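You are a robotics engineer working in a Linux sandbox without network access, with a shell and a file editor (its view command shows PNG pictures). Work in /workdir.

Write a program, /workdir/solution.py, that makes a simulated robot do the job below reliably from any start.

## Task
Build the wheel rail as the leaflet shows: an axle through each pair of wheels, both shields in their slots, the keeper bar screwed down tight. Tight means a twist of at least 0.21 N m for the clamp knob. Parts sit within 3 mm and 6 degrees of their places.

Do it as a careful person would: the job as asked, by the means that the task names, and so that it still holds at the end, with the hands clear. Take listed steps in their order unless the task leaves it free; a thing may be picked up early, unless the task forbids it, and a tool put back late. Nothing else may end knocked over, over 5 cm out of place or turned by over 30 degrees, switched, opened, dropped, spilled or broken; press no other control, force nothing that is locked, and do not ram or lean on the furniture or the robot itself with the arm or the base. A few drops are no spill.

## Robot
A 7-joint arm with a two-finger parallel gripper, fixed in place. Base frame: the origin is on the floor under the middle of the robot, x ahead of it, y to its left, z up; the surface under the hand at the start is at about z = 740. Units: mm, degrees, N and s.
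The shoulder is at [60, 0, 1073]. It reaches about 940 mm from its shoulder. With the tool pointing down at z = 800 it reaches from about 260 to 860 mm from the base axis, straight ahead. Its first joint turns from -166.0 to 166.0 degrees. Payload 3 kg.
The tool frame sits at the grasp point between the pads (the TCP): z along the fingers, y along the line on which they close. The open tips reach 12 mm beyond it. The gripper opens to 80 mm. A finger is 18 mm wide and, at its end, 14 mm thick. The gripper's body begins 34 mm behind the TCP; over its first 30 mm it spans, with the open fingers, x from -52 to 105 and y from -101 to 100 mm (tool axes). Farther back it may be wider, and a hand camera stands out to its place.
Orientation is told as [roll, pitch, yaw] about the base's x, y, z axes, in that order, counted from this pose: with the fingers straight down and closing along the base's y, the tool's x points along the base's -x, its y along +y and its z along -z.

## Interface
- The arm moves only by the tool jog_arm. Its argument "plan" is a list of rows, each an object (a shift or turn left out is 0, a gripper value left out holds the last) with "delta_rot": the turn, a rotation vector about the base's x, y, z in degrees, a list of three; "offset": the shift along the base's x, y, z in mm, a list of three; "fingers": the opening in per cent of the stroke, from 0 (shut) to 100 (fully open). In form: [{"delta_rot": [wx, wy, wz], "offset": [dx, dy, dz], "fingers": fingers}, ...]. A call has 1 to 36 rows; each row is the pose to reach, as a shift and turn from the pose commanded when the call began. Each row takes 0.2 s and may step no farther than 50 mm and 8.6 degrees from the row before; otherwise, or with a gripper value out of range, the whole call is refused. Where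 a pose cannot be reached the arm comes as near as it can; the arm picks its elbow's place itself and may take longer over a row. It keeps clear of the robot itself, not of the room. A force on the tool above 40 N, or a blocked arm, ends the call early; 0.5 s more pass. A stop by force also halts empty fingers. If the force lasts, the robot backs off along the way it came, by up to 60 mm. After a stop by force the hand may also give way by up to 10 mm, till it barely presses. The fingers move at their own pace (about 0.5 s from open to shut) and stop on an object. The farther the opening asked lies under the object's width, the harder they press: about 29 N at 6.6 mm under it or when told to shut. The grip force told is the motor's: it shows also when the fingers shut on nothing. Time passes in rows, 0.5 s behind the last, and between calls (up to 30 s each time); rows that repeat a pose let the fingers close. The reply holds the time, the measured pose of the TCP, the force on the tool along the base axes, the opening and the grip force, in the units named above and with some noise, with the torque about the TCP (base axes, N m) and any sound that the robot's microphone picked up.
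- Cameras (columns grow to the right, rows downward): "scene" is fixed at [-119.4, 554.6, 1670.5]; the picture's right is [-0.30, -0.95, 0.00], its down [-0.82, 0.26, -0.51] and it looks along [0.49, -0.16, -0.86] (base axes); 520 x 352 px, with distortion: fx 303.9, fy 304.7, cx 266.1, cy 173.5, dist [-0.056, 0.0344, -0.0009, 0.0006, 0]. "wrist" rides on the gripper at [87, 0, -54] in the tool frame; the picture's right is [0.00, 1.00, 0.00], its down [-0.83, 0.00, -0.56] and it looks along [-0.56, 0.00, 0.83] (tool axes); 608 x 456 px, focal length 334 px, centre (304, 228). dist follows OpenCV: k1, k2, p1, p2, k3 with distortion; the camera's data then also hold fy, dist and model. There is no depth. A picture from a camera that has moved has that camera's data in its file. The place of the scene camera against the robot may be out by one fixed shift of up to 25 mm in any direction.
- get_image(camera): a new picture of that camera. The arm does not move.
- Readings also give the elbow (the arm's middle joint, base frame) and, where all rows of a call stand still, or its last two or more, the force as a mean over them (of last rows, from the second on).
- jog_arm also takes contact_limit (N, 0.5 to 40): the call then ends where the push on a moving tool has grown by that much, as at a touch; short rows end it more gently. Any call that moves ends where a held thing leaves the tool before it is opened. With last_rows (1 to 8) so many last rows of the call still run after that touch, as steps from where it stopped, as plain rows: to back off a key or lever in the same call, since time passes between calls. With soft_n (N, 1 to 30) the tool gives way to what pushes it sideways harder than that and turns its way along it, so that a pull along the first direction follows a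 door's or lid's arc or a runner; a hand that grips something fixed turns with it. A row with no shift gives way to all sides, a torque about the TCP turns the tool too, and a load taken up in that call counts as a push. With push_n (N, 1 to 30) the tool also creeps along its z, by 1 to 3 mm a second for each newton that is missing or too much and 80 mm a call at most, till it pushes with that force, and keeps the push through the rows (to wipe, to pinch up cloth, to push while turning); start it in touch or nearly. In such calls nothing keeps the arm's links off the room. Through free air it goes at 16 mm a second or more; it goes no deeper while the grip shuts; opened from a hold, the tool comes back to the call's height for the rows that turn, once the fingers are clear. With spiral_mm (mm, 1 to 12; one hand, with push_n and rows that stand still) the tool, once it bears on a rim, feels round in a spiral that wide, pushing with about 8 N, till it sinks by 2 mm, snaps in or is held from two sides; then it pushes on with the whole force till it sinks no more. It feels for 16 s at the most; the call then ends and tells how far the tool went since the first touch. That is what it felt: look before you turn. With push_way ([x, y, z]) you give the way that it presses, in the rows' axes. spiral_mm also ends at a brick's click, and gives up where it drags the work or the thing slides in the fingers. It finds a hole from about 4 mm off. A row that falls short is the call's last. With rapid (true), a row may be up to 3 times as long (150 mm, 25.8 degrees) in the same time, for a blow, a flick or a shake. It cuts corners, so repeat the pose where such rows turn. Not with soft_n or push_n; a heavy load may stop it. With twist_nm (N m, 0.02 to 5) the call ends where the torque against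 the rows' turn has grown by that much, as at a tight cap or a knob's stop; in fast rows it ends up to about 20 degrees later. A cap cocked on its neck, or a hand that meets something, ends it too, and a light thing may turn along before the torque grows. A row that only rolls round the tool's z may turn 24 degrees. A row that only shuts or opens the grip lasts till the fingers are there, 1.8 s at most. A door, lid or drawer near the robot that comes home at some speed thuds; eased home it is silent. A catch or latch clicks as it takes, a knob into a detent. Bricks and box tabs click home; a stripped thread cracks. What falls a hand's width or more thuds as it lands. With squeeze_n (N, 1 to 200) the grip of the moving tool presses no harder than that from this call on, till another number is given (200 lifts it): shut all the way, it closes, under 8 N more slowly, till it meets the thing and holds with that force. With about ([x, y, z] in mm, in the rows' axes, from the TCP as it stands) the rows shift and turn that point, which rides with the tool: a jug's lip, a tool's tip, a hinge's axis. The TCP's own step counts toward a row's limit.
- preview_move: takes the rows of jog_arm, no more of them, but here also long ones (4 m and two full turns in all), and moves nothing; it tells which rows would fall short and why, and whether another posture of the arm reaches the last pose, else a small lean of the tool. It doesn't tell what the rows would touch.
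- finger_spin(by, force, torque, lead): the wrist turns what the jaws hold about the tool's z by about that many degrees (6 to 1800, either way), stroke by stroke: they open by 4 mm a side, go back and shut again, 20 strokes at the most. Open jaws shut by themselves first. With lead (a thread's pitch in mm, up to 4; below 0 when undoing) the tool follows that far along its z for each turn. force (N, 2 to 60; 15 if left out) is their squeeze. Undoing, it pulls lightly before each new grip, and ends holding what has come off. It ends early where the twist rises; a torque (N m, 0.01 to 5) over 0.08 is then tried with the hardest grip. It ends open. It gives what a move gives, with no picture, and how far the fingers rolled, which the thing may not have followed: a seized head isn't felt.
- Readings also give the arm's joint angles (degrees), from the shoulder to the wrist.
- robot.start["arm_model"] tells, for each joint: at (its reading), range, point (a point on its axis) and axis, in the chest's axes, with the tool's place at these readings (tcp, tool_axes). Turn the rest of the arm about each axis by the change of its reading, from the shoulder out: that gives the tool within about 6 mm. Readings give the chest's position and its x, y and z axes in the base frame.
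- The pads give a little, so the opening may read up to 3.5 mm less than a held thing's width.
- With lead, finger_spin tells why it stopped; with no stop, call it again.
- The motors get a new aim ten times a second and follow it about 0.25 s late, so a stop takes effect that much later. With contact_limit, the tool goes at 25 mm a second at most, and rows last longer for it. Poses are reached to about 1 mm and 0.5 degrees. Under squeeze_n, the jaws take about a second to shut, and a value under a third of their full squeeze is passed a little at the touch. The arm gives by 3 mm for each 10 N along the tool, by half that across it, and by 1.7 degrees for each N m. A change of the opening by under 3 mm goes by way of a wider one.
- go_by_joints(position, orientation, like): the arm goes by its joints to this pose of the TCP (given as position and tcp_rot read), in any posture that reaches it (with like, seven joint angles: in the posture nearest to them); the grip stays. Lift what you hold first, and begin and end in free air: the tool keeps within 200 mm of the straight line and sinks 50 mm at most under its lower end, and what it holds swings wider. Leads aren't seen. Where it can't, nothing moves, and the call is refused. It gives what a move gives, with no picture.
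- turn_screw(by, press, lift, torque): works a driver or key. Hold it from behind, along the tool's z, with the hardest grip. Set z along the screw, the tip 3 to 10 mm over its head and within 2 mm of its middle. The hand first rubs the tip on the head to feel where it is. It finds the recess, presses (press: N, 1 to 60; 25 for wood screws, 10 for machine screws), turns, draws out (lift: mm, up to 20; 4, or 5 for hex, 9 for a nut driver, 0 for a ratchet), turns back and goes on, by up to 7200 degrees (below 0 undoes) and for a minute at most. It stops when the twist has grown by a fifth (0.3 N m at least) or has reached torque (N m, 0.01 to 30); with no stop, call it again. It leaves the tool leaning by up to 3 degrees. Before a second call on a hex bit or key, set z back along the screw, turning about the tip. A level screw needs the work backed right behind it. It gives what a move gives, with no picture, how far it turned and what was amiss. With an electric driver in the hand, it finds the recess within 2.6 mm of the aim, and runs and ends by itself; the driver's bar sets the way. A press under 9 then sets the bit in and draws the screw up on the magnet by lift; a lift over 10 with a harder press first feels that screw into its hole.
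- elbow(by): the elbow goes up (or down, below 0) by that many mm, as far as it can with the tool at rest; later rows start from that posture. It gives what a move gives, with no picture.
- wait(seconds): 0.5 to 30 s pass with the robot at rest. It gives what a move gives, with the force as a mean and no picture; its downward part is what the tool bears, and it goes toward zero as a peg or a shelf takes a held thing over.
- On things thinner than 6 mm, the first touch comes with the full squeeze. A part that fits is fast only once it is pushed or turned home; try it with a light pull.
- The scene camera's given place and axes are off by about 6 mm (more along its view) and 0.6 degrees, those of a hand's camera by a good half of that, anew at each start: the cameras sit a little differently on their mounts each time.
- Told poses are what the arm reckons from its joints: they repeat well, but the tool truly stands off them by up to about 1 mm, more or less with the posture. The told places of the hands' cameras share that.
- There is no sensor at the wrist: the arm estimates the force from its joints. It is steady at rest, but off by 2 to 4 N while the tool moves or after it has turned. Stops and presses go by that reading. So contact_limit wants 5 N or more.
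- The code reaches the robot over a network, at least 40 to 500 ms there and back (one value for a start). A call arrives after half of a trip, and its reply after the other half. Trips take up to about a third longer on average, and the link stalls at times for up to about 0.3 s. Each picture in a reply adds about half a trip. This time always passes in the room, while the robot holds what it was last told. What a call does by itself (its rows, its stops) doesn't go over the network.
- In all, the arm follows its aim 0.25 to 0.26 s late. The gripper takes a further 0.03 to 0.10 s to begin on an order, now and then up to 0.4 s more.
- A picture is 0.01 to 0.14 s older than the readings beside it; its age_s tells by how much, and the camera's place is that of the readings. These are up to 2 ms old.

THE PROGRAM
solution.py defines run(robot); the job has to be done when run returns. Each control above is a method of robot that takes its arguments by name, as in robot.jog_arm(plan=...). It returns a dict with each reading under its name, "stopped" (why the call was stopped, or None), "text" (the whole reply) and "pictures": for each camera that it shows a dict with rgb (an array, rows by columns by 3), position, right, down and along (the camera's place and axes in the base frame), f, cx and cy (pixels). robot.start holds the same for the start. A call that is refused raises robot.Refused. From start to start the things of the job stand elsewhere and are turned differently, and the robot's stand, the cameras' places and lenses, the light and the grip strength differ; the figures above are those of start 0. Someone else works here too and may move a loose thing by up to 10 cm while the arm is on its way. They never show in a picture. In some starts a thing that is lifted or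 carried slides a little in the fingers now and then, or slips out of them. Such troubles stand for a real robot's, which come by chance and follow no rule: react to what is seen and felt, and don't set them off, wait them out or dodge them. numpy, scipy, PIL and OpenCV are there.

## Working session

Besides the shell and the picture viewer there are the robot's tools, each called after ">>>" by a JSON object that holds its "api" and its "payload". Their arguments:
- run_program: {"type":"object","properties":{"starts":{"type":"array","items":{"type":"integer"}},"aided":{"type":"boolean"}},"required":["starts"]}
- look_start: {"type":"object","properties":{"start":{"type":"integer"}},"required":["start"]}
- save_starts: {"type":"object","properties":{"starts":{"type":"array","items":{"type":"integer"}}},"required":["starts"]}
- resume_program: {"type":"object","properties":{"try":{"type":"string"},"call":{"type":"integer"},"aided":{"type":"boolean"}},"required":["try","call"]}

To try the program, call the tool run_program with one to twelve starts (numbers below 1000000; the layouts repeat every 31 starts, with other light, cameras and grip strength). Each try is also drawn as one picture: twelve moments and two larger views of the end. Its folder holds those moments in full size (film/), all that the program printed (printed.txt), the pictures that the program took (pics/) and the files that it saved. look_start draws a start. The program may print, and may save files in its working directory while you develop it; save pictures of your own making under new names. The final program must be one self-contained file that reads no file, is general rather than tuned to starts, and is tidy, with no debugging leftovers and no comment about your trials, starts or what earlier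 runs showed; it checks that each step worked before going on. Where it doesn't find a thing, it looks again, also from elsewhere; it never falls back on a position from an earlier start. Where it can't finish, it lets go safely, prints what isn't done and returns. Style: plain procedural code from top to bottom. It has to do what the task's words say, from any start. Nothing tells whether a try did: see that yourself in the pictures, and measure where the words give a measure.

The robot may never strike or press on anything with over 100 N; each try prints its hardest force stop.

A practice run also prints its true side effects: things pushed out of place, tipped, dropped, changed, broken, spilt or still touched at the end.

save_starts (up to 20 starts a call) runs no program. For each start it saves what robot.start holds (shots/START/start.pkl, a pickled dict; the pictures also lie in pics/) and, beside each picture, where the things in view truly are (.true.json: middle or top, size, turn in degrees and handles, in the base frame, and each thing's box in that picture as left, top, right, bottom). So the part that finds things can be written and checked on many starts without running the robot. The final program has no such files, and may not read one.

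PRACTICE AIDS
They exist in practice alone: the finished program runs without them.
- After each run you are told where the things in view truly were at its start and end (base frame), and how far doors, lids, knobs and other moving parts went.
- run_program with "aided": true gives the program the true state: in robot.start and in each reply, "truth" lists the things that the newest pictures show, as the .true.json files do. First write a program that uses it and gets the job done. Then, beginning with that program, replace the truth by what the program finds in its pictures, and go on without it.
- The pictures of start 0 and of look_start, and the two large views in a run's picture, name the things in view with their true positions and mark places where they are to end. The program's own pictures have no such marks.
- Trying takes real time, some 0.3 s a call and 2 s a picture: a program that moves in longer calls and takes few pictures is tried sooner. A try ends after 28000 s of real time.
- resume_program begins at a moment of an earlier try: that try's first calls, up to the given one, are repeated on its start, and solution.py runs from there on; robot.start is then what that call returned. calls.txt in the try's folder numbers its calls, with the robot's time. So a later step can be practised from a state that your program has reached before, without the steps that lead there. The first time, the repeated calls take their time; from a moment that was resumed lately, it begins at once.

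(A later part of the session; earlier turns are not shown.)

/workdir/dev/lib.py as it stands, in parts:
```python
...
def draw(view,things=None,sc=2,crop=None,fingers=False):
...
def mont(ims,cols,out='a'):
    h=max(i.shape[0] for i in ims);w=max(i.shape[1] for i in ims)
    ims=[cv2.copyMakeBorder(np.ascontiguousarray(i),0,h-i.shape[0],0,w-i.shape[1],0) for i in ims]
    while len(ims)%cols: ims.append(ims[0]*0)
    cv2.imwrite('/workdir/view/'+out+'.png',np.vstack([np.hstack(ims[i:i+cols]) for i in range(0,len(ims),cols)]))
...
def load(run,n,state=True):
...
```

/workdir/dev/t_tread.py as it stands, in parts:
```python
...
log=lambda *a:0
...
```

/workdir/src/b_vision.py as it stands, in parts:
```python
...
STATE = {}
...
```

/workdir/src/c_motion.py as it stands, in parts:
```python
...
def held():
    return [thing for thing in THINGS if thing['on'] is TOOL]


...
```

```bash
cd /workdir && cat src/z_dev.py dev/lib.py dev/ed.py dev/build.py dev/ev.sh dev/resume.py dev/inject.py dev/fast.py; ls dev
```

```text
import pickle as _pk, time as _tm
_N = [0]
def _f(a):
    if isinstance(a, np.ndarray):
        if a.shape == (4, 4): a = np.r_[a[:3, 3], Rotation.from_matrix(a[:3, :3]).as_euler('xyz', degrees=True)]
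        return '[' + ' '.join('%.2f' % x if abs(x) < 10 else '%.1f' % x for x in a) + ']'
    return '%.2f' % a if isinstance(a, (float, np.floating)) else str(a)
def log(*a):
    s = '%.0f ' % STATE['reply']['clock'] + ' '.join(map(_f, a))
    open('log.txt', 'a').write(s + '\n')
def trace(n, options, miss, miss_turn):
    r = STATE['reply']
    extra = [l for l in r['text'].split('\n') if l.split(':')[0] not in ('clock','position','tcp_rot','ft_force','torque','opening','grip_force','joint angles','elbow','chest position','chest axes',"joints allow a turn about the tool's z of") and 'mean f' not in l]
    log('    .', n, options or '', TOOL['pose'][:3, 3], miss, miss_turn, r['ft_force'], r['torque'][2], r['opening'], r['grip_force'], [int(q) for q in r['joint angles']], extra or '')
def keep(tool):
    _N[0] += 1
    log('  pic', _N[0])
    _pk.dump({'tool': tool, 'opening': STATE['opening'], 'state': {k: v for k, v in STATE.items() if k not in ('robot', 'reply', 'views')}, 'things': THINGS, 'TOOL': TOOL}, open('v%03d.pkl' % _N[0], 'wb'))
def resume(robot):
    import base64
    d = _pk.loads(base64.b64decode(RESUME))
    STATE.update(d['state']); THINGS[:] = d['things']; STATE['robot'] = robot
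    for t in THINGS:
        if t['on'] and t['on']['id'] == -1: t['on'] = TOOL
    note(robot.jog_arm(plan=[{}]))
    for t in THINGS: t.setdefault('placed', t.get('done', False)); t.setdefault('least share', 0.3)
    globals().update(begin=lambda r: 0, find_everything=lambda: 0)
    return globals().get('DONE', sum(t['placed'] for t in THINGS))
import pickle,time,glob,sys
t0=time.time()
for f in sorted(glob.glob('/workdir/src/[a-y]_*.py')): exec(compile(open(f).read(),f,'exec'))
np.set_printoptions(precision=2,suppress=True,linewidth=170)
def old(path,corr=True):
    d=pickle.load(open(path,'rb'));p=d['pic']
    N=np.eye(4);a=np.radians(34.2);N[:3,:3]=np.array([[0,1,0],[-np.cos(a),0,-np.sin(a)],[-np.sin(a),0,np.cos(a)]]).T;N[:3,3]=86.6,0,-53.6
    T=np.eye(4);T[:3,:3]=Rotation.from_matrix(np.array([p['right'],p['down'],p['along']]).T).as_matrix()@N[:3,:3].T;T[:3,3]=d['p']
    STATE.setdefault('mount',N@moved(np.eye(4),[-1.66,2.92,-.46],[.34,.1,-.09]) if corr else N);STATE.setdefault('finger margin',1 if corr else 5)
    v=make_view(p,T,d['opening']);v['truth']=d['truth'];return v
def ps(m): return np.r_[m[:3,3],Rotation.from_matrix(m[:3,:3]).as_euler('xyz',degrees=True)]
def draw(view,things=None,sc=2,crop=None,fingers=False):
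    im=cv2.resize((255*(view['rgb'][:,:,::-1]/255)**.75).astype('B'),None,fx=sc,fy=sc,interpolation=cv2.INTER_CUBIC)
    px=[visible_edges(t,view)[1] for t in (THINGS if things is None else things)]
    if fingers:
        for s,p in view['fingers']:
            P=apply(p,s['edges'][:,0]);px.append(project(view,P[~hidden(P,camera(view)[:3,3],view['fingers'])])[0])
    for x,y in np.vstack(px+[np.zeros((0,2))]): cv2.circle(im,(int((x+.5)*sc),int((y+.5)*sc)),int(sc>=2),(255,0,255),-1)
    im=im[::-1,::-1]
    if crop: im=im[int(crop[1]*sc):int(crop[3]*sc),int(crop[0]*sc):int(crop[2]*sc)]
    return im
def mont(ims,cols,out='a'):
    h=max(i.shape[0] for i in ims);w=max(i.shape[1] for i in ims)
    ims=[cv2.copyMakeBorder(np.ascontiguousarray(i),0,h-i.shape[0],0,w-i.shape[1],0) for i in ims]
    while len(ims)%cols: ims.append(ims[0]*0)
    cv2.imwrite('/workdir/view/'+out+'.png',np.vstack([np.hstack(ims[i:i+cols]) for i in range(0,len(ims),cols)]))
def tune(kind,build,par,pairs,steps=(1,.4,.15),spread=None,axes=None):
    """pairs: (thing, views). coordinate search on sizes"""
    def score(p,w):
        SHAPES[kind]=make_shape(build(**p),step=1.2);s=[]
        for t,vs in pairs:
            for u,_ in pairs: u['lost']=u.get('solo') and u is not t
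            for v in vs:
                P,q,n=visible_edges(t,v)
                if len(P): g=edge_profiles(v,q,n,3);k=np.exp(-.5*(np.arange(-6,7)/2/w)**2);s.append(np.sqrt(g+3)@k/k.sum())
        return np.concatenate(s).mean()
    for st,w in zip(steps,(1.2,.6,.3)):
        for rep in range(2):
            score(par,w)
            if spread:
                for t,vs in pairs:
                    for u,_ in pairs: u['lost']=u.get('solo') and u is not t
                    t['share']=fit(t,vs,spread)
            b=score(par,w)
            for k in par:
                for d in (st,-st):
                    n=0
                    while n<5 and (s:=score({**par,k:par[k]+d},w))>b: b=s;par[k]+=d;n+=1
                    if n: break
    score(par,w);print(kind,{k:round(v,2) for k,v in par.items()})
    for t,_ in pairs: print('  ',ps(t['pose']),round(t.get('share',0),2))
import json,os
def load(run,n,state=True):
    run=glob.glob(f'/workdir/runs/{run}')[0]
    d=pickle.load(open(f'{run}/v{n:03d}.pkl','rb'))
    fs=sorted(glob.glob(run+'/pics/*_wrist.png'));fs=[f for f in fs if not os.path.basename(f).startswith('000')]
    v=make_view({'rgb':cv2.imread(fs[n-1])[:,:,::-1],'f':333.8,'cx':304,'cy':228},d['tool'],d['opening'])
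    if state:
        STATE.clear();STATE.update(d['state']);THINGS[:]=d['things'];TOOL['pose']=d['TOOL']['pose']
        for t in THINGS:
            if t['on'] and t['on']['id']==-1: t['on']=TOOL
    return v
def log(*a): print(*[ps(x) if getattr(x,'shape',0)==(4,4) else round(x,2) if isinstance(x,float) else x for x in a])
def full(run,n):
    vs=[load(run,m) for m in range(1,6)];v=load(run,n)
    if 'bench length' not in STATE: map_bench(vs)
    for t in THINGS: t.setdefault('fallen',False);t.setdefault('placed',False)
    return v
import re
def picof(run,key,k=0):
    n=0;out=[]
    for l in open(f'runs/{run}/log.txt'):
        m=re.search(r'pic (\d+)',l)
        if m: n=int(m[1])
        if key in l: out.append(n)
    return out[k]
def sub(*pairs):
    import glob
    for a,b in zip(pairs[::2],pairs[1::2]):
        key=a[0] if isinstance(a,tuple) else a
        hits=[f for f in sorted(glob.glob('/workdir/src/*.py')) for _ in range(open(f).read().count(key))]
        if len(hits)!=1: print('!! SKIPPED',len(hits),key[:70]);continue
        s=open(hits[0]).read()
        if isinstance(a,tuple):
            i=s.index(a[0]);j=s.index(a[1],i+1) if a[1] else len(s);s=s[:i]+b+s[j:]
        else: s=s.replace(a,b)
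        open(hits[0],'w').write(s)
import glob,sys,re
final='final' in sys.argv
s=''.join(open(f).read() for f in sorted(glob.glob('/workdir/src/*.py')) if not(final and 'z_dev' in f))
if final: s=''.join(l for l in s.splitlines(True) if '#DEV' not in l)
for a in sys.argv[1:]:
    if a.endswith('.py'): s+=open(a).read()
open('/workdir/solution.py','w').write(s);compile(s,'s','exec');print(len(s.splitlines()))
grep "sought\|TROUBLE\|gripped\|====\|INJ\|leant" $1/log.txt | cut -c1-${2:-120}
"""python dev/resume.py 014_start19 PIC [extra.py] -> builds solution.py, prints the call number"""
import sys,base64,os
run,n=sys.argv[1],int(sys.argv[2])
open('/tmp/res.py','w').write('RESUME=%r\n'%base64.b64encode(open(f'/workdir/runs/{run}/v{n:03d}.pkl','rb').read()))
os.system('python /workdir/dev/build.py /tmp/res.py '+' '.join(sys.argv[3:]))
import glob
L=[l for l in open(f'/workdir/runs/{run}/calls.txt') if 'get_image' in l and 'scene' not in l]
t=float([l for l in open(f'/workdir/runs/{run}/log.txt') if l.strip().endswith(f'pic {n}')][0].split()[0])
print(min(L,key=lambda l:abs(float(l.split()[1])-t)))

FAST = 1
_real_step = do_step
class _Dropper:
    def __init__(s, robot): s.r = robot; s.armed = None
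    def __getattr__(s, n): return getattr(s.r, n)
    def jog_arm(s, plan, **o):
        if s.armed is not None and held() and len(plan) > 5 and not o:
            k = min(s.armed, len(plan) - 3); s.armed = None; w = held()[0]['width']
            rows = [dict(r, fingers=0 if i <= k else (w + 6) / .8) for i, r in enumerate(plan[:k + 3])]
            s.r.jog_arm(plan=rows); s.r.wait(seconds=0.5)
            rep = s.r.jog_arm(plan=[{'fingers': 0}] * 2)
            log('INJECTED', k)
            return dict(rep, stopped='left the tool')
        return s.r.jog_arm(plan=plan, **o)
def run(robot):
    robot = _Dropper(robot)
    begin(robot); find_everything()
    rng = np.random.default_rng(int(STATE['reply']['position'][0] * 10) + SEED)
    for i in WHICH:
        robot.armed = int(rng.choice(ROWS)) if i in DROP else None
        ok = do_step(robot, *STEPS[i])
        log('==== DONE' if ok else '==== FAILED', i, STEPS[i][0])
        if not ok: print('FAILED', i); clear_hand(robot)
    clear_hand(robot)
FAST=1
base.py
build.py
drops.py
ed.py
ev.sh
exp0.py
exp1.py
fast.py
frame.pkl
inject.py
lib.py
m2.pkl
meas.py
mont.py
ortho_all.py
resume.py
run_note.txt
shields.py
show.py
slips.py
t.py
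t_find.py
t_meas.py
t_pads.py
t_plan.py
t_seek.py
t_tread.py
tri.py
```

```bash
cd /workdir && grep -n "DONE 1[56]" runs/027_start40/log.txt; awk '/DONE 16/{f=1} f' runs/027_start40/log.txt | cut -c1-230 | head -50
```

```text
535:480 ==== DONE 15 keeper
630:640 ==== DONE 16 knob
640 ==== DONE 16 knob
644     . 13  [505.2 -66.0 1099.7] [0.03 -0.26 -0.30] [0.06 -0.21 -0.33] [2.1, -0.9, -4.5] 0.61 79.70 0.10 [4, -5, -12, 118, 0, 87, 1] 
644   pic 70
647     . 12  [539.9 -408.5 1099.5] [0.14 -0.18 -0.50] [0.11 -0.03 0.16] [-1.3, -1.3, -5.3] 0.84 79.70 0.00 [-16, 32, -29, 71, 1, 99, -4] 
647   pic 71
650     . 8  [650.4 -219.1 1100.5] [-0.08 0.51 0.50] [-0.14 0.16 -0.03] [-0.4, -1.2, -3.7] 0.73 79.70 0.00 [-7, 30, -18, 70, 7, 100, -4] 
650   pic 72
652     . 9  [688.8 40.3 1099.6] [0.04 0.75 -0.40] [0.01 -0.10 -0.10] [-1.1, -2.0, -2.5] 0.51 79.70 0.00 [9, 29, -8, 71, 3, 100, -1] 
652   pic 73
655     . 9  [628.3 272.0 1099.6] [0.14 -0.21 -0.40] [-0.15 -0.13 -0.13] [1.0, -0.8, -1.6] 0.42 79.70 0.20 [19, 29, 2, 71, 9, 100, -2] 
655   pic 74
662     . 9  [499.3 465.1 1100.0] [-0.44 0.10 0.00] [-0.15 0.08 -0.25] [-1.1, -1.0, -1.8] 0.40 79.70 0.10 [38, 32, 8, 66, 3, 101, 0] 
662   pic 75
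665     . 10  [682.2 221.0 1099.8] [0.44 -0.39 -0.20] [0.09 0.03 -0.13] [0.2, -1.4, -1.5] 0.39 79.70 0.10 [20, 37, -1, 56, 1, 105, 0] 
665   pic 76
668     . 11  [613.3 -82.2 1099.8] [-0.69 -0.39 -0.20] [0.08 -0.11 -0.03] [0.5, -3.5, -2.3] 0.49 79.70 0.00 [3, 14, -13, 93, 2, 92, -2] 
668   pic 77
671     . 10  [611.3 -363.5 1099.9] [0.31 -0.18 -0.10] [-0.24 0.16 -0.10] [1.1, -0.4, -4.1] 0.85 79.70 0.10 [-21, 39, -21, 56, 11, 106, -5] 
671   pic 78
673     . 8  [416.8 -431.9 1100.1] [-0.15 -0.41 0.10] [0.18 0.11 0.13] [-0.1, -1.9, -5.2] 0.98 79.70 0.10 [-17, 17, -34, 93, -1, 92, -1] 
673   pic 79
675     . 6  [345.5 -321.6 1100.3] [0.02 -0.04 0.30] [-0.14 -0.04 -0.01] [-0.2, 0.0, -4.4] 1.02 79.70 0.00 [-11, -10, -31, 121, -11, 88, 9] 
675   pic 80
680     . 19  [381.9 285.8 1099.8] [0.34 0.32 -0.20] [-0.01 -0.05 0.05] [0.9, -2.5, -3.0] 0.25 79.70 0.10 [28, -8, 9, 121, 7, 87, -5] 
680   pic 81
689     . 29  [668.0 -500.3 966.4] [0.15 0.15 0.52] [0.14 0.24 0.09] [2.0, -0.3, -3.8] 0.92 79.70 0.00 [-29, 46, -20, 70, 43, 59, -27] 
689   pic 82
691     . 6  [630.2 -375.9 980.1] [0.39 0.74 -0.30] [-0.03 0.14 0.24] [0.7, 0.4, -5.1] 0.81 79.70 0.10 [-3, 25, -32, 106, 21, 38, -13] 
691   pic 83
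693     . 6  [759.5 -362.8 966.4] [0.88 0.31 0.50] [-0.15 -0.17 -0.29] [0.2, -0.3, -4.5] 0.94 79.70 0.10 [1, 50, -37, 72, 7, 51, 5] 
693   pic 84
693 measure axle board 0.71 1.00 [-0.51 -0.83 -0.00 -0.00 0.00 0.06]
693 fallen knob 0.39 1.00 81 True [796.2 -477.3 765.1 -139.8 2.39 -128.0]
693 fallen knob 0.45 1.00 85 True [796.1 -477.6 765.1 -138.8 11.5 -132.7]
693 fallen knob 0.40 1.00 75 True [799.7 -475.4 765.7 -148.2 19.9 -172.9]
693 fallen knob 0.43 1.00 74 True [796.2 -480.8 766.0 151.8 17.9 106.3]
693 fallen knob 0.46 1.00 81 True [796.8 -481.6 764.7 146.1 11.2 99.0]
693 fallen knob 0.38 1.00 88 True [798.4 -478.6 766.7 149.1 2.41 62.1]
693 fallen knob 0.50 1.00 48 True [817.7 -484.1 744.5 50.3 20.5 -112.0]
693 fallen knob 0.52 1.00 54 False [816.3 -483.5 742.3 48.1 8.79 -97.5]
693 fallen knob 0.51 1.00 53 True [818.0 -482.8 743.1 50.5 -17.8 -78.2]
693 fallen knob 0.38 1.00 81 True [793.8 -482.9 765.3 138.8 -22.9 70.8]
693 fallen knob 0.44 1.00 78 True [793.6 -483.1 765.2 147.8 -31.6 55.9]
693 fallen knob 0.45 1.00 70 False [796.1 -486.7 762.3 170.7 -42.7 23.8]
693 fallen knob 0.44 1.00 74 True [800.0 -475.3 766.0 -152.7 26.4 169.4]
693 fallen knob 0.45 1.00 72 True [801.3 -476.5 764.2 -156.6 30.9 164.4]
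693 fallen knob 0.45 1.00 78 False [801.5 -477.3 763.6 -178.5 31.7 123.8]
693 fallen knob 0.46 1.00 70 False [816.9 -478.2 755.9 110.1 2.90 -65.6]
693 fallen knob 0.47 1.00 64 False [815.2 -476.7 756.3 105.3 -17.5 -61.0]
693 fallen knob 0.44 1.00 73 False [816.9 -479.4 756.4 115.5 -37.8 -83.0]
```

```bash
cd /workdir && awk '/DONE 16/{f=1} f' runs/027_start40/log.txt | grep -v "fallen\|pic " | awk '/gripped/{f=1} f' | cut -c1-250 | head -32; grep "locate knob" runs/027_start40/log.txt; grep -A6 "sought" runs/027_start40/log.txt | head -3
```

```text
713 gripped knob 25.00 [0.56 -0.20 0.37] [877.4 -33.1 761.4 188.3 13.3 -37.1] True
714     . 4  [794.5 -478.7 780.7] [-0.05 0.73 -0.57] [0.15 -0.10 -0.05] [0.6, 3.0, 1.3] -0.19 25.00 25.90 [-47, 81, 27, 48, -13, 18, -195] 
722     . 36  [689.2 -200.7 881.9] [0.37 -0.36 -0.10] [0.01 0.00 0.28] [2.1, 2.5, -2.8] 1.33 25.00 25.80 [-21, 52, -4, 66, 23, 92, 31] 
723     . 1  [689.3 -200.9 882.0] [0.47 -0.56 0.00] [0.01 0.00 0.38] [2.8, 2.1, -2.7] 1.33 25.00 25.90 [-21, 51, -4, 66, 23, 92, 31] 
723     . fits [0.39 0.34 0.37 0.33 0.23]
723 held knob 0.39 [-1.02 -0.02 1.41] [-0.01 -0.00 0.01]
723 measure frame 0.87 1.00 [-0.27 -0.50 -0.00 0.00 0.00 0.01]
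725     . 4  [688.8 -199.9 811.2] [0.42 0.14 0.22] [0.06 0.12 -0.09] [1.6, 3.3, -4.2] 1.22 25.00 25.80 [-21, 58, -3, 65, 24, 86, 29] 
725 entry [8.47 0.44 -11.8 0.01 0.11 0.12]
727     . 8 {'contact_limit': 7} [688.5 -200.9 799.9] [0.12 -0.86 4.22] [0.15 0.17 -0.09] [0.1, -0.8, 1.1] 0.06 24.60 26.50 [-21, 59, -3, 65, 24, 86, 29] ["stopped in row 8: the force on the tool changed by as much as was asked; the commanded pose no
727 lowered 0.00 3.22
730     . 8  [678.9 -200.1 800.1] [-0.93 0.50 0.17] [-0.14 0.03 -0.24] [-0.9, -0.7, 0.0] 0.52 24.60 26.60 [-21, 41, -3, 102, 56, 46, 54] 
731     . 3  [679.3 -200.1 800.2] [-0.25 0.35 0.10] [-0.31 -0.13 0.06] [1.5, 0.3, -1.2] 0.36 36.80 0.00 [-21, 41, -3, 102, 56, 46, 54] 
734     . 25  [680.8 -196.3 802.4] [-3.50 -3.91 1.50] [-17.0 -27.4 96.8] [-0.4, -1.0, 0.7] 0.43 36.50 0.00 [14, 43, -34, 109, 87, 33, 119] ['out of reach, approached as far as the arm can: row 11 (row 11: joint 7 at its end (1 is at the shoulder); sh
734 TROUBLE a move fell short (out of reach) [680.8 -196.3 802.4 -160.5 -21.2 -26.7] 36.50
736     . 15  [680.8 -196.4 802.3] [-3.50 -4.01 1.40] [-17.0 -27.4 96.8] [0.0, 0.6, 0.5] 0.44 36.80 0.00 [14, 43, -34, 109, 87, 34, 119] ['out of reach, approached as far as the arm can: row 1 (row 1: joint 7 at its end (1 is at the shoulder); short 
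736 TROUBLE a move fell short (out of reach) [680.8 -196.4 802.3 -160.5 -21.2 -26.7] 36.80
737     . 15  [680.8 -196.4 802.3] [-3.50 -4.01 1.40] [-17.0 -27.4 96.8] [-0.1, 0.6, 0.7] 0.43 36.80 0.20 [14, 43, -34, 109, 87, 34, 119] ['out of reach, approached as far as the arm can: row 1 (row 1: joint 7 at its end (1 is at the shoulder); short
737 TROUBLE a move fell short (out of reach) [680.8 -196.4 802.3 -160.5 -21.2 -26.7] 36.80
738     . 15  [680.8 -196.4 802.3] [-3.50 -4.01 1.40] [-17.0 -27.4 96.8] [0.0, 0.5, 0.5] 0.44 36.80 0.50 [14, 43, -34, 109, 87, 34, 119] ['out of reach, approached as far as the arm can: row 1 (row 1: joint 7 at its end (1 is at the shoulder); short 
738 TROUBLE a move fell short (out of reach) [680.8 -196.4 802.3 -160.5 -21.2 -26.7] 36.80
739     . 15  [680.8 -196.4 802.3] [-3.50 -4.01 1.40] [-17.0 -27.4 96.8] [0.1, 0.7, 0.6] 0.45 36.80 0.30 [14, 43, -34, 109, 87, 34, 119] ['out of reach, approached as far as the arm can: row 1 (row 1: joint 7 at its end (1 is at the shoulder); short 
739 TROUBLE a move fell short (out of reach) [680.8 -196.4 802.3 -160.5 -21.2 -26.7] 36.80
740     . 15  [680.8 -196.4 802.3] [-3.50 -4.01 1.40] [-17.0 -27.4 96.8] [-0.1, 0.7, 0.7] 0.44 36.80 0.10 [14, 43, -34, 109, 87, 34, 119] ['out of reach, approached as far as the arm can: row 1 (row 1: joint 7 at its end (1 is at the shoulder); short
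740 TROUBLE a move fell short (out of reach) [680.8 -196.4 802.3 -160.5 -21.2 -26.7] 36.80
741     . 7  [680.6 -196.3 806.2] [-0.20 0.10 -153.8] [-0.35 -0.27 0.03] [0.5, -1.2, -2.0] 0.60 36.80 0.10 [17, 44, -37, 110, 89, 35, 118] ['out of reach, approached as far as the arm can: row 1 (row 1: joint 7 at its end (1 is at the shoulder); shor
14 locate knob 0.00 0.00 [0.00 0.00 5000.0 0.00 0.00 0.00]
14 locate knob 0.70 1.00 [640.4 -303.2 748.3 0.00 -0.00 -158.8]
14 locate knob 0.00 0.00 [0.00 0.00 5000.0 0.00 0.00 0.00]
88 sought wheel False [521.5 326.7 779.0 -0.00 -0.00 -84.2]
97     . 12  [521.2 326.7 881.7] [-0.31 0.05 -0.30] [0.29 0.13 -0.10] [-1.4, -0.1, 0.3] -0.01 33.60 0.00 [-5, 24, 40, 123, -24, 40, -43] 
97   pic 21
```

```bash
cd /workdir && grep -c "gripped wheel 5" runs/*/log.txt | grep -v ":0"; echo; grep -c "fell short" runs/*/log.txt | grep -v ":0"; ls runs/027_start40; grep -i knob runs/027_start40/*.txt | grep -v "log.txt\|printed" | head
```

```text
runs/013_start19/log.txt:2
runs/014_start19/log.txt:3
runs/016_start15/log.txt:1
runs/016_start20/log.txt:3
runs/016_start4/log.txt:1
runs/021_start10/log.txt:1
runs/021_start12/log.txt:3
runs/021_start16/log.txt:1
runs/021_start2/log.txt:1
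runs/022_start10/log.txt:22
runs/022_start12/log.txt:3
runs/022_start16/log.txt:4
runs/022_start2/log.txt:3
runs/026_start53/log.txt:2
runs/026_start83/log.txt:2
runs/027_start51/log.txt:5

runs/016_start13/log.txt:2
runs/016_start27/log.txt:2
runs/016_start3/log.txt:4
runs/019_start28/log.txt:1
runs/019_start6/log.txt:1
runs/021_start10/log.txt:19
runs/021_start16/log.txt:10
runs/022_start10/log.txt:2
runs/024_start12/log.txt:4
runs/024_start14/log.txt:1
runs/026_start40/log.txt:1
runs/027_start40/log.txt:6
calls.txt
film
film.png
log.txt
pics
printed.txt
solution.py
v001.pkl
v002.pkl
v003.pkl
v004.pkl
v005.pkl
v006.pkl
v007.pkl
v008.pkl
v009.pkl
v010.pkl
v011.pkl
v012.pkl
v013.pkl
v014.pkl
v015.pkl
v016.pkl
v017.pkl
v018.pkl
v019.pkl
v020.pkl
v021.pkl
v022.pkl
v023.pkl
v024.pkl
v025.pkl
v026.pkl
v027.pkl
v028.pkl
v029.pkl
v030.pkl
v031.pkl
v032.pkl
v033.pkl
v034.pkl
v035.pkl
v036.pkl
v037.pkl
v038.pkl
v039.pkl
v040.pkl
v041.pkl
v042.pkl
v043.pkl
v044.pkl
v045.pkl
v046.pkl
v047.pkl
v048.pkl
v049.pkl
v050.pkl
v051.pkl
v052.pkl
v053.pkl
v054.pkl
v055.pkl
v056.pkl
v057.pkl
v058.pkl
v059.pkl
v060.pkl
v061.pkl
v062.pkl
v063.pkl
v064.pkl
v065.pkl
v066.pkl
v067.pkl
v068.pkl
v069.pkl
v070.pkl
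v071.pkl
v072.pkl
v073.pkl
v074.pkl
v075.pkl
v076.pkl
v077.pkl
v078.pkl
v079.pkl
v080.pkl
v081.pkl
v082.pkl
v083.pkl
v084.pkl
v085.pkl
v086.pkl
v087.pkl
v088.pkl
v089.pkl
v090.pkl
v091.pkl
v092.pkl
v093.pkl
```

```bash
cd /workdir && awk '/DONE 7 /{f=1} /DONE 8 /{f=0} f' runs/027_start51/log.txt | grep -v "fallen\|pic \|    \. " | cut -c1-150 | head -70; cat dev/t_tread.py; cat dev/t_plan.py
```

```text
610 ==== DONE 7 wheel
615 measure wheel tray 0.67 1.00 [0.16 -0.41 0.00 0.00 -0.00 -0.04]
615 measure wheel 0.85 0.77 [1.35 0.93 -0.01 -0.00 -0.00 0.16]
624 gripped wheel 55.20 [-0.52 -0.02 0.19] [872.9 76.1 782.0 -27.4 2.49 -28.8] False
628 held wheel 0.83 [1.25 0.10 -1.11] [0.00 -2.03 -0.00]
628 measure wheel tray 0.60 0.94 [-0.21 0.13 0.00 0.00 0.00 -0.00]
630 entry [-4.78 0.53 -10.3 0.08 -0.03 -0.04]
632 lowered 0.00 1.27
639 measure wheel tray 0.61 1.00 [-0.33 0.73 0.00 0.00 0.00 0.00]
639 measure wheel 0.96 1.00 [1.36 -1.26 0.00 -0.00 -0.00 -0.02]
644 gripped wheel 19.70 [-0.54 0.15 0.17] [667.6 75.9 800.4 66.0 0.00 -0.00] True
650 held wheel 0.90 [0.44 0.10 -0.64] [-0.02 0.00 0.03]
650 measure frame 0.82 1.00 [-0.16 0.32 -0.00 -0.00 0.00 -0.09]
652 entry [-0.05 -0.54 -36.0 0.26 0.18 0.22]
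655 lowered 0.00 -0.77
659 measure frame 0.77 1.00 [0.34 -0.06 -0.00 -0.00 0.00 0.05]
659 measure wheel 0.70 0.95 [-0.66 -0.19 0.85 0.00 -0.00 -0.22]
exec(open('dev/lib.py').read())
log=lambda *a:0
base=wheel_shape()
def ringed(rs):
    s=dict(base); s['edges']=np.vstack([base['edges']]+[make_shape([lathe(1,((-10,r),(10,r)))],step=0.8)['edges'] for r in rs]); return s
cases=[]
for run in sorted(glob.glob('runs/02[2-7]_*')):
    run=os.path.basename(run); n=0; tread=False
    if not os.path.exists(f'runs/{run}/log.txt'): continue
    for l in open(f'runs/{run}/log.txt'):
        m=re.search(r'pic (\d+)',l)
        if m: n=int(m[1])
        if 'gripped' in l: tread='gripped wheel 5' in l
        if tread and 'held wheel' in l: cases.append((run,n))
print(len(cases))
if __name__=='__main__':
    ims=[]
    for run,n in [c for c in cases if c[0]=='027_start51'][::1]:
        out=[]
        for rs in ((),(4.3,10,21)):
            SHAPES['wheel']=ringed(rs)
            v=load(run,n); p=held()[0]; g=p['pose']
            starts=[moved(g,(0,0,0),(0,a,0)) for a in (0,10,-10,20,-20,30,-30)]
            fits=[]
            for p['pose'] in starts: fits.append((fit(p,[v],(3,0.5,3,0.3,6,3),TOOL['pose'][:3,:3]),p['pose']))
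            sh,p['pose']=max(fits,key=lambda f:f[0])
            out+=[round(sh,2),p['pose'][:3,3].round(1),round(np.degrees(np.arcsin(p['pose'][2,1])),1),round(np.degrees(np.arcsin(p['pose'][1,1])),1)]
        print(n,round(np.degrees(np.arcsin(g[2,1])),1),*out); ims.append(draw(v,[p],sc=1.8,crop=(170,0,420,230)))
    mont(ims,4)
exec(open('dev/lib.py').read())
def stretch(tool):
    lj = tool[:3, 3] - 207 * tool[:3, 2] - SHOULDER; al = lj @ tool[:3, 2]
    return np.hypot(al, norm(lj - al * tool[:3, 2]) - 88)
for run in sys.argv[1:]:
    run=os.path.basename(run);full(run,10)
    for t in THINGS: t.setdefault('placed',False);t.setdefault('fallen',False)
    out=[]
    for kind in ('wheel','axle','shield','keeper','knob'):
        for p in sorted(things(kind),key=lambda t:distance_out(where(t))):
            t0=time.time()
            try:
                g=plan_grip(p);n=tool_numbers(g['tool'])
                if norm(n[4:])>1 or not g['final']: out.append('%s r%d roll%d lean(%d,%d) s%d %s %.1fs'%(kind,n[0],n[3],n[4],n[5],stretch(g['tool']),'' if g['final'] else 'RELAY',time.time()-t0))
            except Trouble as e: out.append('FAIL %s r%d %.1fs'%(kind,distance_out(where(p)),time.time()-t0))
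            p['lost']=True
    print(run,' | '.join(out))
```

```bash
cd /workdir && awk '/DONE 6 /{f=1} /DONE 7 /{f=0} f' runs/027_start51/log.txt | cut -c1-190 | head -32
```

```text
184 ==== DONE 6 wheel
188     . 15  [349.8 775.6 882.5] [-0.41 0.02 0.50] [0.04 0.12 -0.08] [-0.5, 3.2, -0.9] -0.04 69.10 0.20 [55, 59, 17, 62, 17, 44, 1] 
188   pic 28
188 measure wheel tray 0.61 1.00 [0.55 0.59 0.00 0.00 0.00 0.03]
188 measure wheel 0.89 0.88 [1.39 0.92 0.01 -0.00 0.00 0.20]
190     . 4  [353.1 775.5 820.3] [0.38 -0.18 0.08] [0.12 0.05 -0.21] [0.1, 1.1, -1.1] -0.09 69.10 0.10 [55, 66, 17, 58, 17, 41, 0] 
193     . 11 {'contact_limit': 9} [341.3 794.3 784.8] [0.44 0.18 0.40] [0.05 -0.02 0.17] [1.8, -0.3, -1.0] 0.04 69.10 0.00 [58, 76, 17, 45, 15, 44, 1] 
196     . 2 {'squeeze_n': 7} [341.2 794.3 784.7] [0.34 0.18 0.30] [0.05 -0.02 0.27] [1.2, 0.6, 0.1] 0.06 55.60 6.40 [58, 76, 17, 45, 15, 44, 1] 
197     . 2 {'squeeze_n': 200} [341.2 794.2 784.7] [0.24 0.03 0.21] [-0.03 -0.09 0.17] [1.1, 0.8, -0.4] 0.06 55.00 20.10 [58, 76, 17, 45, 15, 44, 1] 
197 gripped wheel 55.00 [0.48 0.00 0.39] [842.3 70.5 784.4 -21.0 24.9 -19.3] False
198     . 4  [340.9 794.5 804.1] [-0.13 0.32 -0.45] [0.04 0.01 0.14] [0.5, 1.7, -2.0] 0.03 55.00 19.60 [58, 73, 17, 48, 15, 44, 1] 
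201     . 10  [222.8 649.2 882.3] [0.05 -0.51 0.30] [0.30 -0.11 -0.15] [1.6, -0.8, -2.8] 0.14 55.00 19.90 [80, 30, -3, 107, -4, 32, 28] 
201   pic 29
201     . fits [0.51 0.46 0.30 0.21 0.18]
201 held wheel 0.51 [0.00 0.47 1.20] [0.00 -4.55 0.00]
201 measure wheel tray 0.79 1.00 [-0.41 -0.17 0.00 0.00 0.00 -0.06]
204     . 4  [222.4 649.4 797.9] [-0.40 -0.41 -0.21] [-0.00 -0.25 -0.13] [1.2, 1.3, -1.2] 0.10 55.00 19.90 [77, 41, -1, 102, -2, 31, 27] 
204 entry [-0.55 0.06 -11.8 0.21 -0.15 0.11]
206     . 7 {'contact_limit': 7} [222.9 650.8 792.9] [0.10 0.99 7.79] [-0.00 -0.25 -0.13] [-1.5, -0.9, -2.0] 0.04 55.00 19.90 [77, 41, -1, 102, -2, 31, 27] ["stopped in row 7: the force on t
206 lowered 0.00 6.79
213     . 31 {'contact_limit': 14} [223.3 649.4 793.0] [0.50 -0.41 2.40] [0.29 0.28 0.32] [1.6, 2.4, 4.9] 0.05 55.00 20.50 [76, 41, 0, 102, -2, 30, 26] 
214     . 3 {'contact_limit': 7} [223.3 649.0 792.6] [0.50 -0.81 7.49] [0.15 0.26 0.31] [-0.7, -0.4, 1.9] -0.02 55.00 20.20 [76, 41, 0, 102, -2, 30, 26] ["stopped in row 3: the force on the 
214 lowered 1.20 6.49
221     . 31 {'contact_limit': 14} [221.6 650.4 792.4] [-1.20 0.59 2.10] [-0.04 0.03 -0.22] [0.9, 0.7, 5.4] 0.05 55.00 20.10 [77, 41, -1, 102, -3, 31, 27] 
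223     . 3 {'contact_limit': 7} [222.3 650.9 791.6] [-0.50 1.09 6.49] [-0.18 0.01 -0.22] [-0.2, 1.1, 0.9] 0.00 55.00 19.90 [77, 42, -1, 101, -3, 31, 27] ["stopped in row 3: the force on the
223 lowered 2 5.49
230     . 31 {'contact_limit': 14} [222.6 649.8 791.7] [-0.20 -0.01 2.40] [-0.11 0.09 -0.22] [0.9, 0.2, 7.0] -0.19 55.00 20.40 [76, 41, 0, 102, -3, 31, 27] 
232     . 3 {'contact_limit': 7} [223.0 650.3 791.1] [0.20 0.49 5.99] [-0.04 0.03 -0.22] [0.3, 1.0, 10.9] 0.02 55.00 19.50 [76, 42, 0, 101, -3, 31, 27] 
232 lowered 3 4.99
234     . 8  [153.3 703.2 881.4] [-0.23 -0.89 -0.60] [-0.02 -0.11 0.18] [-0.4, 0.0, -1.9] 0.06 55.00 20.30 [82, 38, 1, 92, -4, 44, 34] 
234   pic 30
234     . fits [0.68 0.39 0.35 0.28 0.29]
```

```bash
cd /workdir && cat > /tmp/t.py <<'E'
__name__='x'
exec(open('dev/t_tread.py').read())
for run in ['022_start12','022_start16','022_start2','026_start53','026_start83','027_start51']:
    n=0;tread=False
    for l in open(f'runs/{run}/log.txt'):
        m=re.search(r'pic (\d+)',l)
        if m: n=int(m[1])
        if 'gripped' in l: tread='gripped wheel 5' in l
        if tread and re.search('gripped|held wheel|sought|TROUBLE|lowered 0',l):
            s=l.strip()[:110]
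            if 'held' in l:
                load(run,n); g=held()[0]['pose']; ray=g[:3,3]-STATE['mount'][:3,3]
                s+=' offaxis %.0f'%np.degrees(np.arccos(abs(ray@g[:3,1])/norm(ray)))
            print(run[4:],n,s)
E
python /tmp/t.py | cut -c1-130
```

```text
51
start12 23 111 gripped wheel 55.10 [-0.64 -0.63 -0.31] [481.8 77.7 755.0 129.4 -38.4 -29.7] False
start12 24 119 held wheel 1.00 [-4.47 0.27 2.49] [0.00 1.85 0.01] [1.00 0.95 0.75 0.25 0.22] offaxis 7
start12 27 132 sought wheel True [17.2 648.9 767.8 0.04 0.00 -61.1]
start12 39 201 gripped wheel 54.90 [-0.20 -0.86 -0.36] [581.9 61.8 770.5 163.7 7.79 -27.9] False
start12 40 205 held wheel 0.83 [-0.07 0.08 -0.57] [-0.01 -0.14 0.03] [0.83 0.77 0.82 0.41 0.39] offaxis 58
start12 40 208 lowered 0.00 0.84
start12 60 322 gripped wheel 54.90 [-0.44 0.35 0.52] [678.8 78.0 776.0 182.5 -0.15 -7.24] False
start12 61 333 held wheel 0.83 [0.35 -0.02 -0.26] [0.14 -0.24 -0.10] [0.83 0.80 0.79 0.78 0.51] offaxis 88
start12 64 347 sought wheel True [19.4 652.2 767.7 0.07 0.00 -99.6]
start16 18 83 gripped wheel 54.80 [0.41 -0.23 0.66] [579.6 54.7 768.3 -91.2 45.0 -20.0] False
start16 19 88 held wheel 0.51 [0.64 0.37 -0.75] [-0.02 -6.16 0.02] [0.51 0.46 0.27 0.29 0.28] offaxis 11
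start16 19 92 lowered 0.00 1.11
start16 28 150 gripped wheel 54.80 [0.18 -0.12 0.57] [650.7 46.8 784.8 -47.8 15.8 14.6] False
start16 29 154 held wheel 0.77 [-2.58 0.25 -0.76] [0.00 -0.74 0.00] [0.77 0.70 0.71 0.45 0.24] offaxis 35
start16 29 158 lowered 0.00 0.95
start16 49 276 gripped wheel 55.00 [-0.04 -0.16 -0.19] [665.0 45.1 771.9 161.3 -15.6 -45.9] False
start16 50 284 held wheel 1.00 [-4.41 0.41 1.97] [0.00 1.42 0.00] [1.00 0.95 0.70 0.20 0.33] offaxis 6
start16 53 298 sought wheel True [436.4 682.5 768.6 0.11 0.00 -100.0]
start16 73 423 gripped wheel 55.20 [-0.14 0.03 -0.64] [674.7 39.2 759.7 48.8 -23.8 24.3] False
start16 74 430 held wheel 0.95 [-2.71 0.42 5.28] [0.00 1.25 0.00] [0.70 0.95 0.95 0.57 0.26] offaxis 6
start16 77 443 sought wheel True [774.7 -184.3 768.4 0.59 0.00 -140.9]
start2 26 122 gripped wheel 55.10 [0.21 0.26 0.31] [533.2 86.7 768.9 -8.17 -13.3 47.2] False
start2 27 127 held wheel 0.65 [0.46 -0.28 0.05] [0.00 -6.40 -0.00] [0.65 0.59 0.41 0.42 0.31] offaxis 11
start2 27 130 lowered 0.00 1.10
start2 63 311 gripped wheel 55.10 [-0.17 0.19 0.11] [657.3 62.5 758.4 42.2 9.31 0.14] False
start2 64 316 held wheel 0.61 [-0.02 0.17 -0.73] [0.09 -1.64 0.00] [0.61 0.53 0.52 0.52 0.39] offaxis 54
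start2 67 327 sought wheel True [131.4 764.6 749.4 88.7 0.00 -6.16]
start2 68 341 gripped wheel 55.10 [0.07 -0.04 0.34] [766.2 84.8 756.1 134.8 -35.5 -33.2] False
start2 69 347 held wheel 1.00 [-3.37 0.24 1.76] [-0.00 1.39 0.01] [1.00 0.95 0.77 0.35 0.31] offaxis 4
start2 72 362 sought wheel True [137.7 768.6 769.1 -0.04 -0.00 78.9]
start53 39 227 gripped wheel 55.10 [-0.37 0.53 0.11] [768.6 69.6 772.1 93.8 -49.7 -2.57] False
start53 40 233 held wheel 0.91 [0.00 -0.05 -0.47] [0.00 -0.01 -0.00] [0.91 0.32 0.29 0.29 0.21] offaxis 4
start53 43 246 sought wheel True [68.8 735.8 768.3 0.07 0.00 -0.90]
start53 52 301 gripped wheel 55.10 [0.01 -0.06 -0.05] [698.2 86.0 755.7 122.0 -43.1 -25.4] False
start53 53 308 held wheel 0.87 [-0.00 -0.04 -0.37] [-0.00 0.26 0.00] [0.87 0.26 0.22 0.32 0.22] offaxis 4
start53 56 321 sought wheel True [75.9 736.6 767.9 0.06 0.00 -1.50]
start83 18 87 gripped wheel 55.30 [0.20 0.14 -0.09] [646.3 77.5 753.8 36.8 0.94 -0.54] False
start83 19 93 held wheel 0.86 [0.00 -0.11 -0.32] [0.08 1.06 -0.00] [0.86 0.82 0.40 0.39 0.24] offaxis 58
start83 22 107 sought wheel True [-92.9 708.9 748.4 -89.1 -0.00 -91.5]
start83 23 124 gripped wheel 54.90 [0.17 0.18 -0.44] [723.7 102.3 756.3 121.7 -42.7 -24.9] False
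start83 24 131 held wheel 0.75 [-0.00 0.02 -0.10] [0.00 2.45 -0.00] [0.75 0.24 0.24 0.28 0.18] offaxis 8
start83 27 148 sought wheel True [-92.6 708.0 768.8 -0.01 -0.00 -0.90]
start51 28 197 gripped wheel 55.00 [0.48 0.00 0.39] [842.3 70.5 784.4 -21.0 24.9 -19.3] False
start51 29 201 held wheel 0.51 [0.00 0.47 1.20] [0.00 -4.55 0.00] offaxis 25
start51 29 206 lowered 0.00 6.79
start51 30 234 held wheel 0.68 [0.00 0.01 -1.62] [-0.01 6.71 -0.00] offaxis 30
start51 30 238 lowered 0.00 7.79
start51 31 267 held wheel 0.76 [-0.00 -0.02 -0.76] [-0.00 3.26 -0.00] offaxis 23
start51 31 271 lowered 0.00 7.84
start51 32 300 held wheel 0.67 [-0.00 -0.04 -0.67] [-0.00 1.64 -0.00] offaxis 19
start51 32 304 lowered 0.00 7.99
start51 33 333 held wheel 0.69 [-0.00 -0.05 -0.24] [0.00 0.79 -0.00] offaxis 17
start51 33 337 lowered 0.00 7.93
start51 34 366 held wheel 0.68 [-0.00 -0.06 -0.47] [-0.00 0.08 -0.00] offaxis 16
start51 34 371 lowered 0.00 7.88
start51 35 400 held wheel 0.67 [-0.00 -0.05 -0.28] [-0.01 -0.45 0.00] offaxis 16
start51 35 404 lowered 0.00 7.75
start51 36 438 held wheel 0.72 [-0.00 0.01 -0.10] [0.00 -0.74 -0.00] offaxis 16
start51 39 455 sought wheel True [754.6 3.72 749.3 -89.2 0.00 53.2]
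start51 40 471 gripped wheel 55.60 [-0.43 0.08 -0.17] [694.5 0.55 756.1 82.9 -48.5 7.01] False
start51 41 479 held wheel 0.72 [-0.00 0.11 0.96] [0.00 3.58 -0.00] offaxis 6
start51 44 499 sought wheel True [758.6 1.66 749.7 -88.7 0.00 -26.4]
start51 45 516 gripped wheel 55.20 [-0.41 0.01 0.01] [698.7 0.37 756.0 71.5 -45.6 16.1] False
start51 46 523 held wheel 0.73 [-0.00 0.11 1.08] [0.00 3.98 -0.00] offaxis 6
start51 49 540 sought wheel True [761.1 1.99 749.7 -88.6 0.00 -40.6]
start51 50 557 gripped wheel 55.20 [0.09 0.27 0.14] [700.6 0.39 756.1 79.6 -47.8 9.72] False
start51 51 565 held wheel 0.93 [0.00 0.15 -0.52] [0.00 -0.73 0.00] offaxis 6
start51 54 582 sought wheel True [754.0 38.5 768.7 0.32 0.00 -160.8]
start51 58 624 gripped wheel 55.20 [-0.52 -0.02 0.19] [872.9 76.1 782.0 -27.4 2.49 -28.8] False
start51 59 628 held wheel 0.83 [1.25 0.10 -1.11] [0.00 -2.03 -0.00] offaxis 9
start51 59 632 lowered 0.00 1.27
```

```bash
cd /workdir && awk '$1>=479 && $1<=491 || $1>=565 && $1<=576' runs/027_start51/log.txt | cut -c1-190; cat > /tmp/t.py <<'E'
exec(open('dev/lib.py').read())
ims=[]
for run,n in [('027_start51',41),('027_start51',46),('027_start51',51),('026_start83',24),('027_start51',59),('027_start51',29)]:
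    v=load(run,n); ims.append(draw(v,held(),sc=2,crop=(170,0,420,230)))
mont(ims,3)
E
python /tmp/t.py
```

```text
479     . 27  [746.1 42.1 881.6] [0.21 0.12 -0.40] [-0.23 0.32 0.28] [-6.0, 2.1, -1.2] -0.10 55.60 20.40 [41, 43, -36, 99, -24, 41, 102] 
479   pic 41
479     . fits [0.72 0.71 0.18 0.20 0.18]
479 held wheel 0.72 [-0.00 0.11 0.96] [0.00 3.58 -0.00]
481     . 4  [746.0 42.4 799.8] [0.48 -0.27 -0.43] [-0.11 -0.04 -0.20] [-6.8, 1.3, -0.9] 0.04 55.60 20.90 [41, 54, -36, 96, -25, 36, 109] 
484     . 9 {'contact_limit': 7} [745.9 42.5 777.5] [0.38 -0.17 11.3] [0.48 0.10 -0.03] [-0.8, -0.6, 0.3] 0.16 55.60 20.80 [44, 59, -40, 96, -17, 33, 105] ["stopped in row 8: the force on th
485     . 3  [745.1 42.5 777.9] [-0.80 0.00 0.40] [-0.24 0.07 -0.14] [0.0, -0.4, 2.3] 0.08 65.50 0.20 [45, 59, -40, 96, -17, 34, 105] 
488     . 7  [745.2 42.9 949.7] [-0.46 0.40 -0.30] [-0.21 -0.12 0.04] [1.0, 1.4, -1.2] -0.06 65.50 0.00 [51, 40, -47, 100, -20, 45, 97] 
489 straightened [51.3, 40.8, -47.2, 100.8, -20.7, 45.1, 97.8] [40.4, 35.3, -33.7, 99.9, -33.7, 48.8, 105.4]
565     . 27  [745.8 41.8 881.9] [-0.28 0.35 -0.10] [0.12 -0.04 0.26] [-5.2, 1.6, -3.8] 0.16 55.20 20.60 [38, 41, -32, 100, -28, 41, 104] 
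565   pic 51
565     . fits [0.93 0.49 0.14 0.19 0.10]
565 held wheel 0.93 [0.00 0.15 -0.52] [0.00 -0.73 0.00]
567     . 4  [746.0 41.4 799.7] [-0.06 0.34 -0.49] [-0.14 -0.30 0.19] [-5.5, 1.6, -2.2] 0.04 55.20 20.90 [36, 51, -31, 97, -27, 36, 108] 
570     . 9 {'contact_limit': 7} [746.2 41.1 771.3] [0.14 0.04 5.11] [-0.14 -0.30 0.19] [0.1, -0.2, -1.5] -0.06 55.20 20.40 [35, 54, -30, 95, -26, 34, 109] ["stopped in row 9: the force on t
572     . 3  [746.1 41.3 771.3] [-0.10 0.20 0.00] [0.08 0.36 -0.35] [0.6, -1.3, -1.4] 0.01 65.30 0.10 [35, 54, -30, 95, -26, 35, 109] 
576     . 18  [771.3 39.6 930.0] [-0.70 -0.54 0.21] [-0.09 -0.10 0.13] [2.7, -0.7, 1.5] -0.03 80.00 0.00 [2, 49, 0, 62, 0, 83, 0] 
576   pic 52
```

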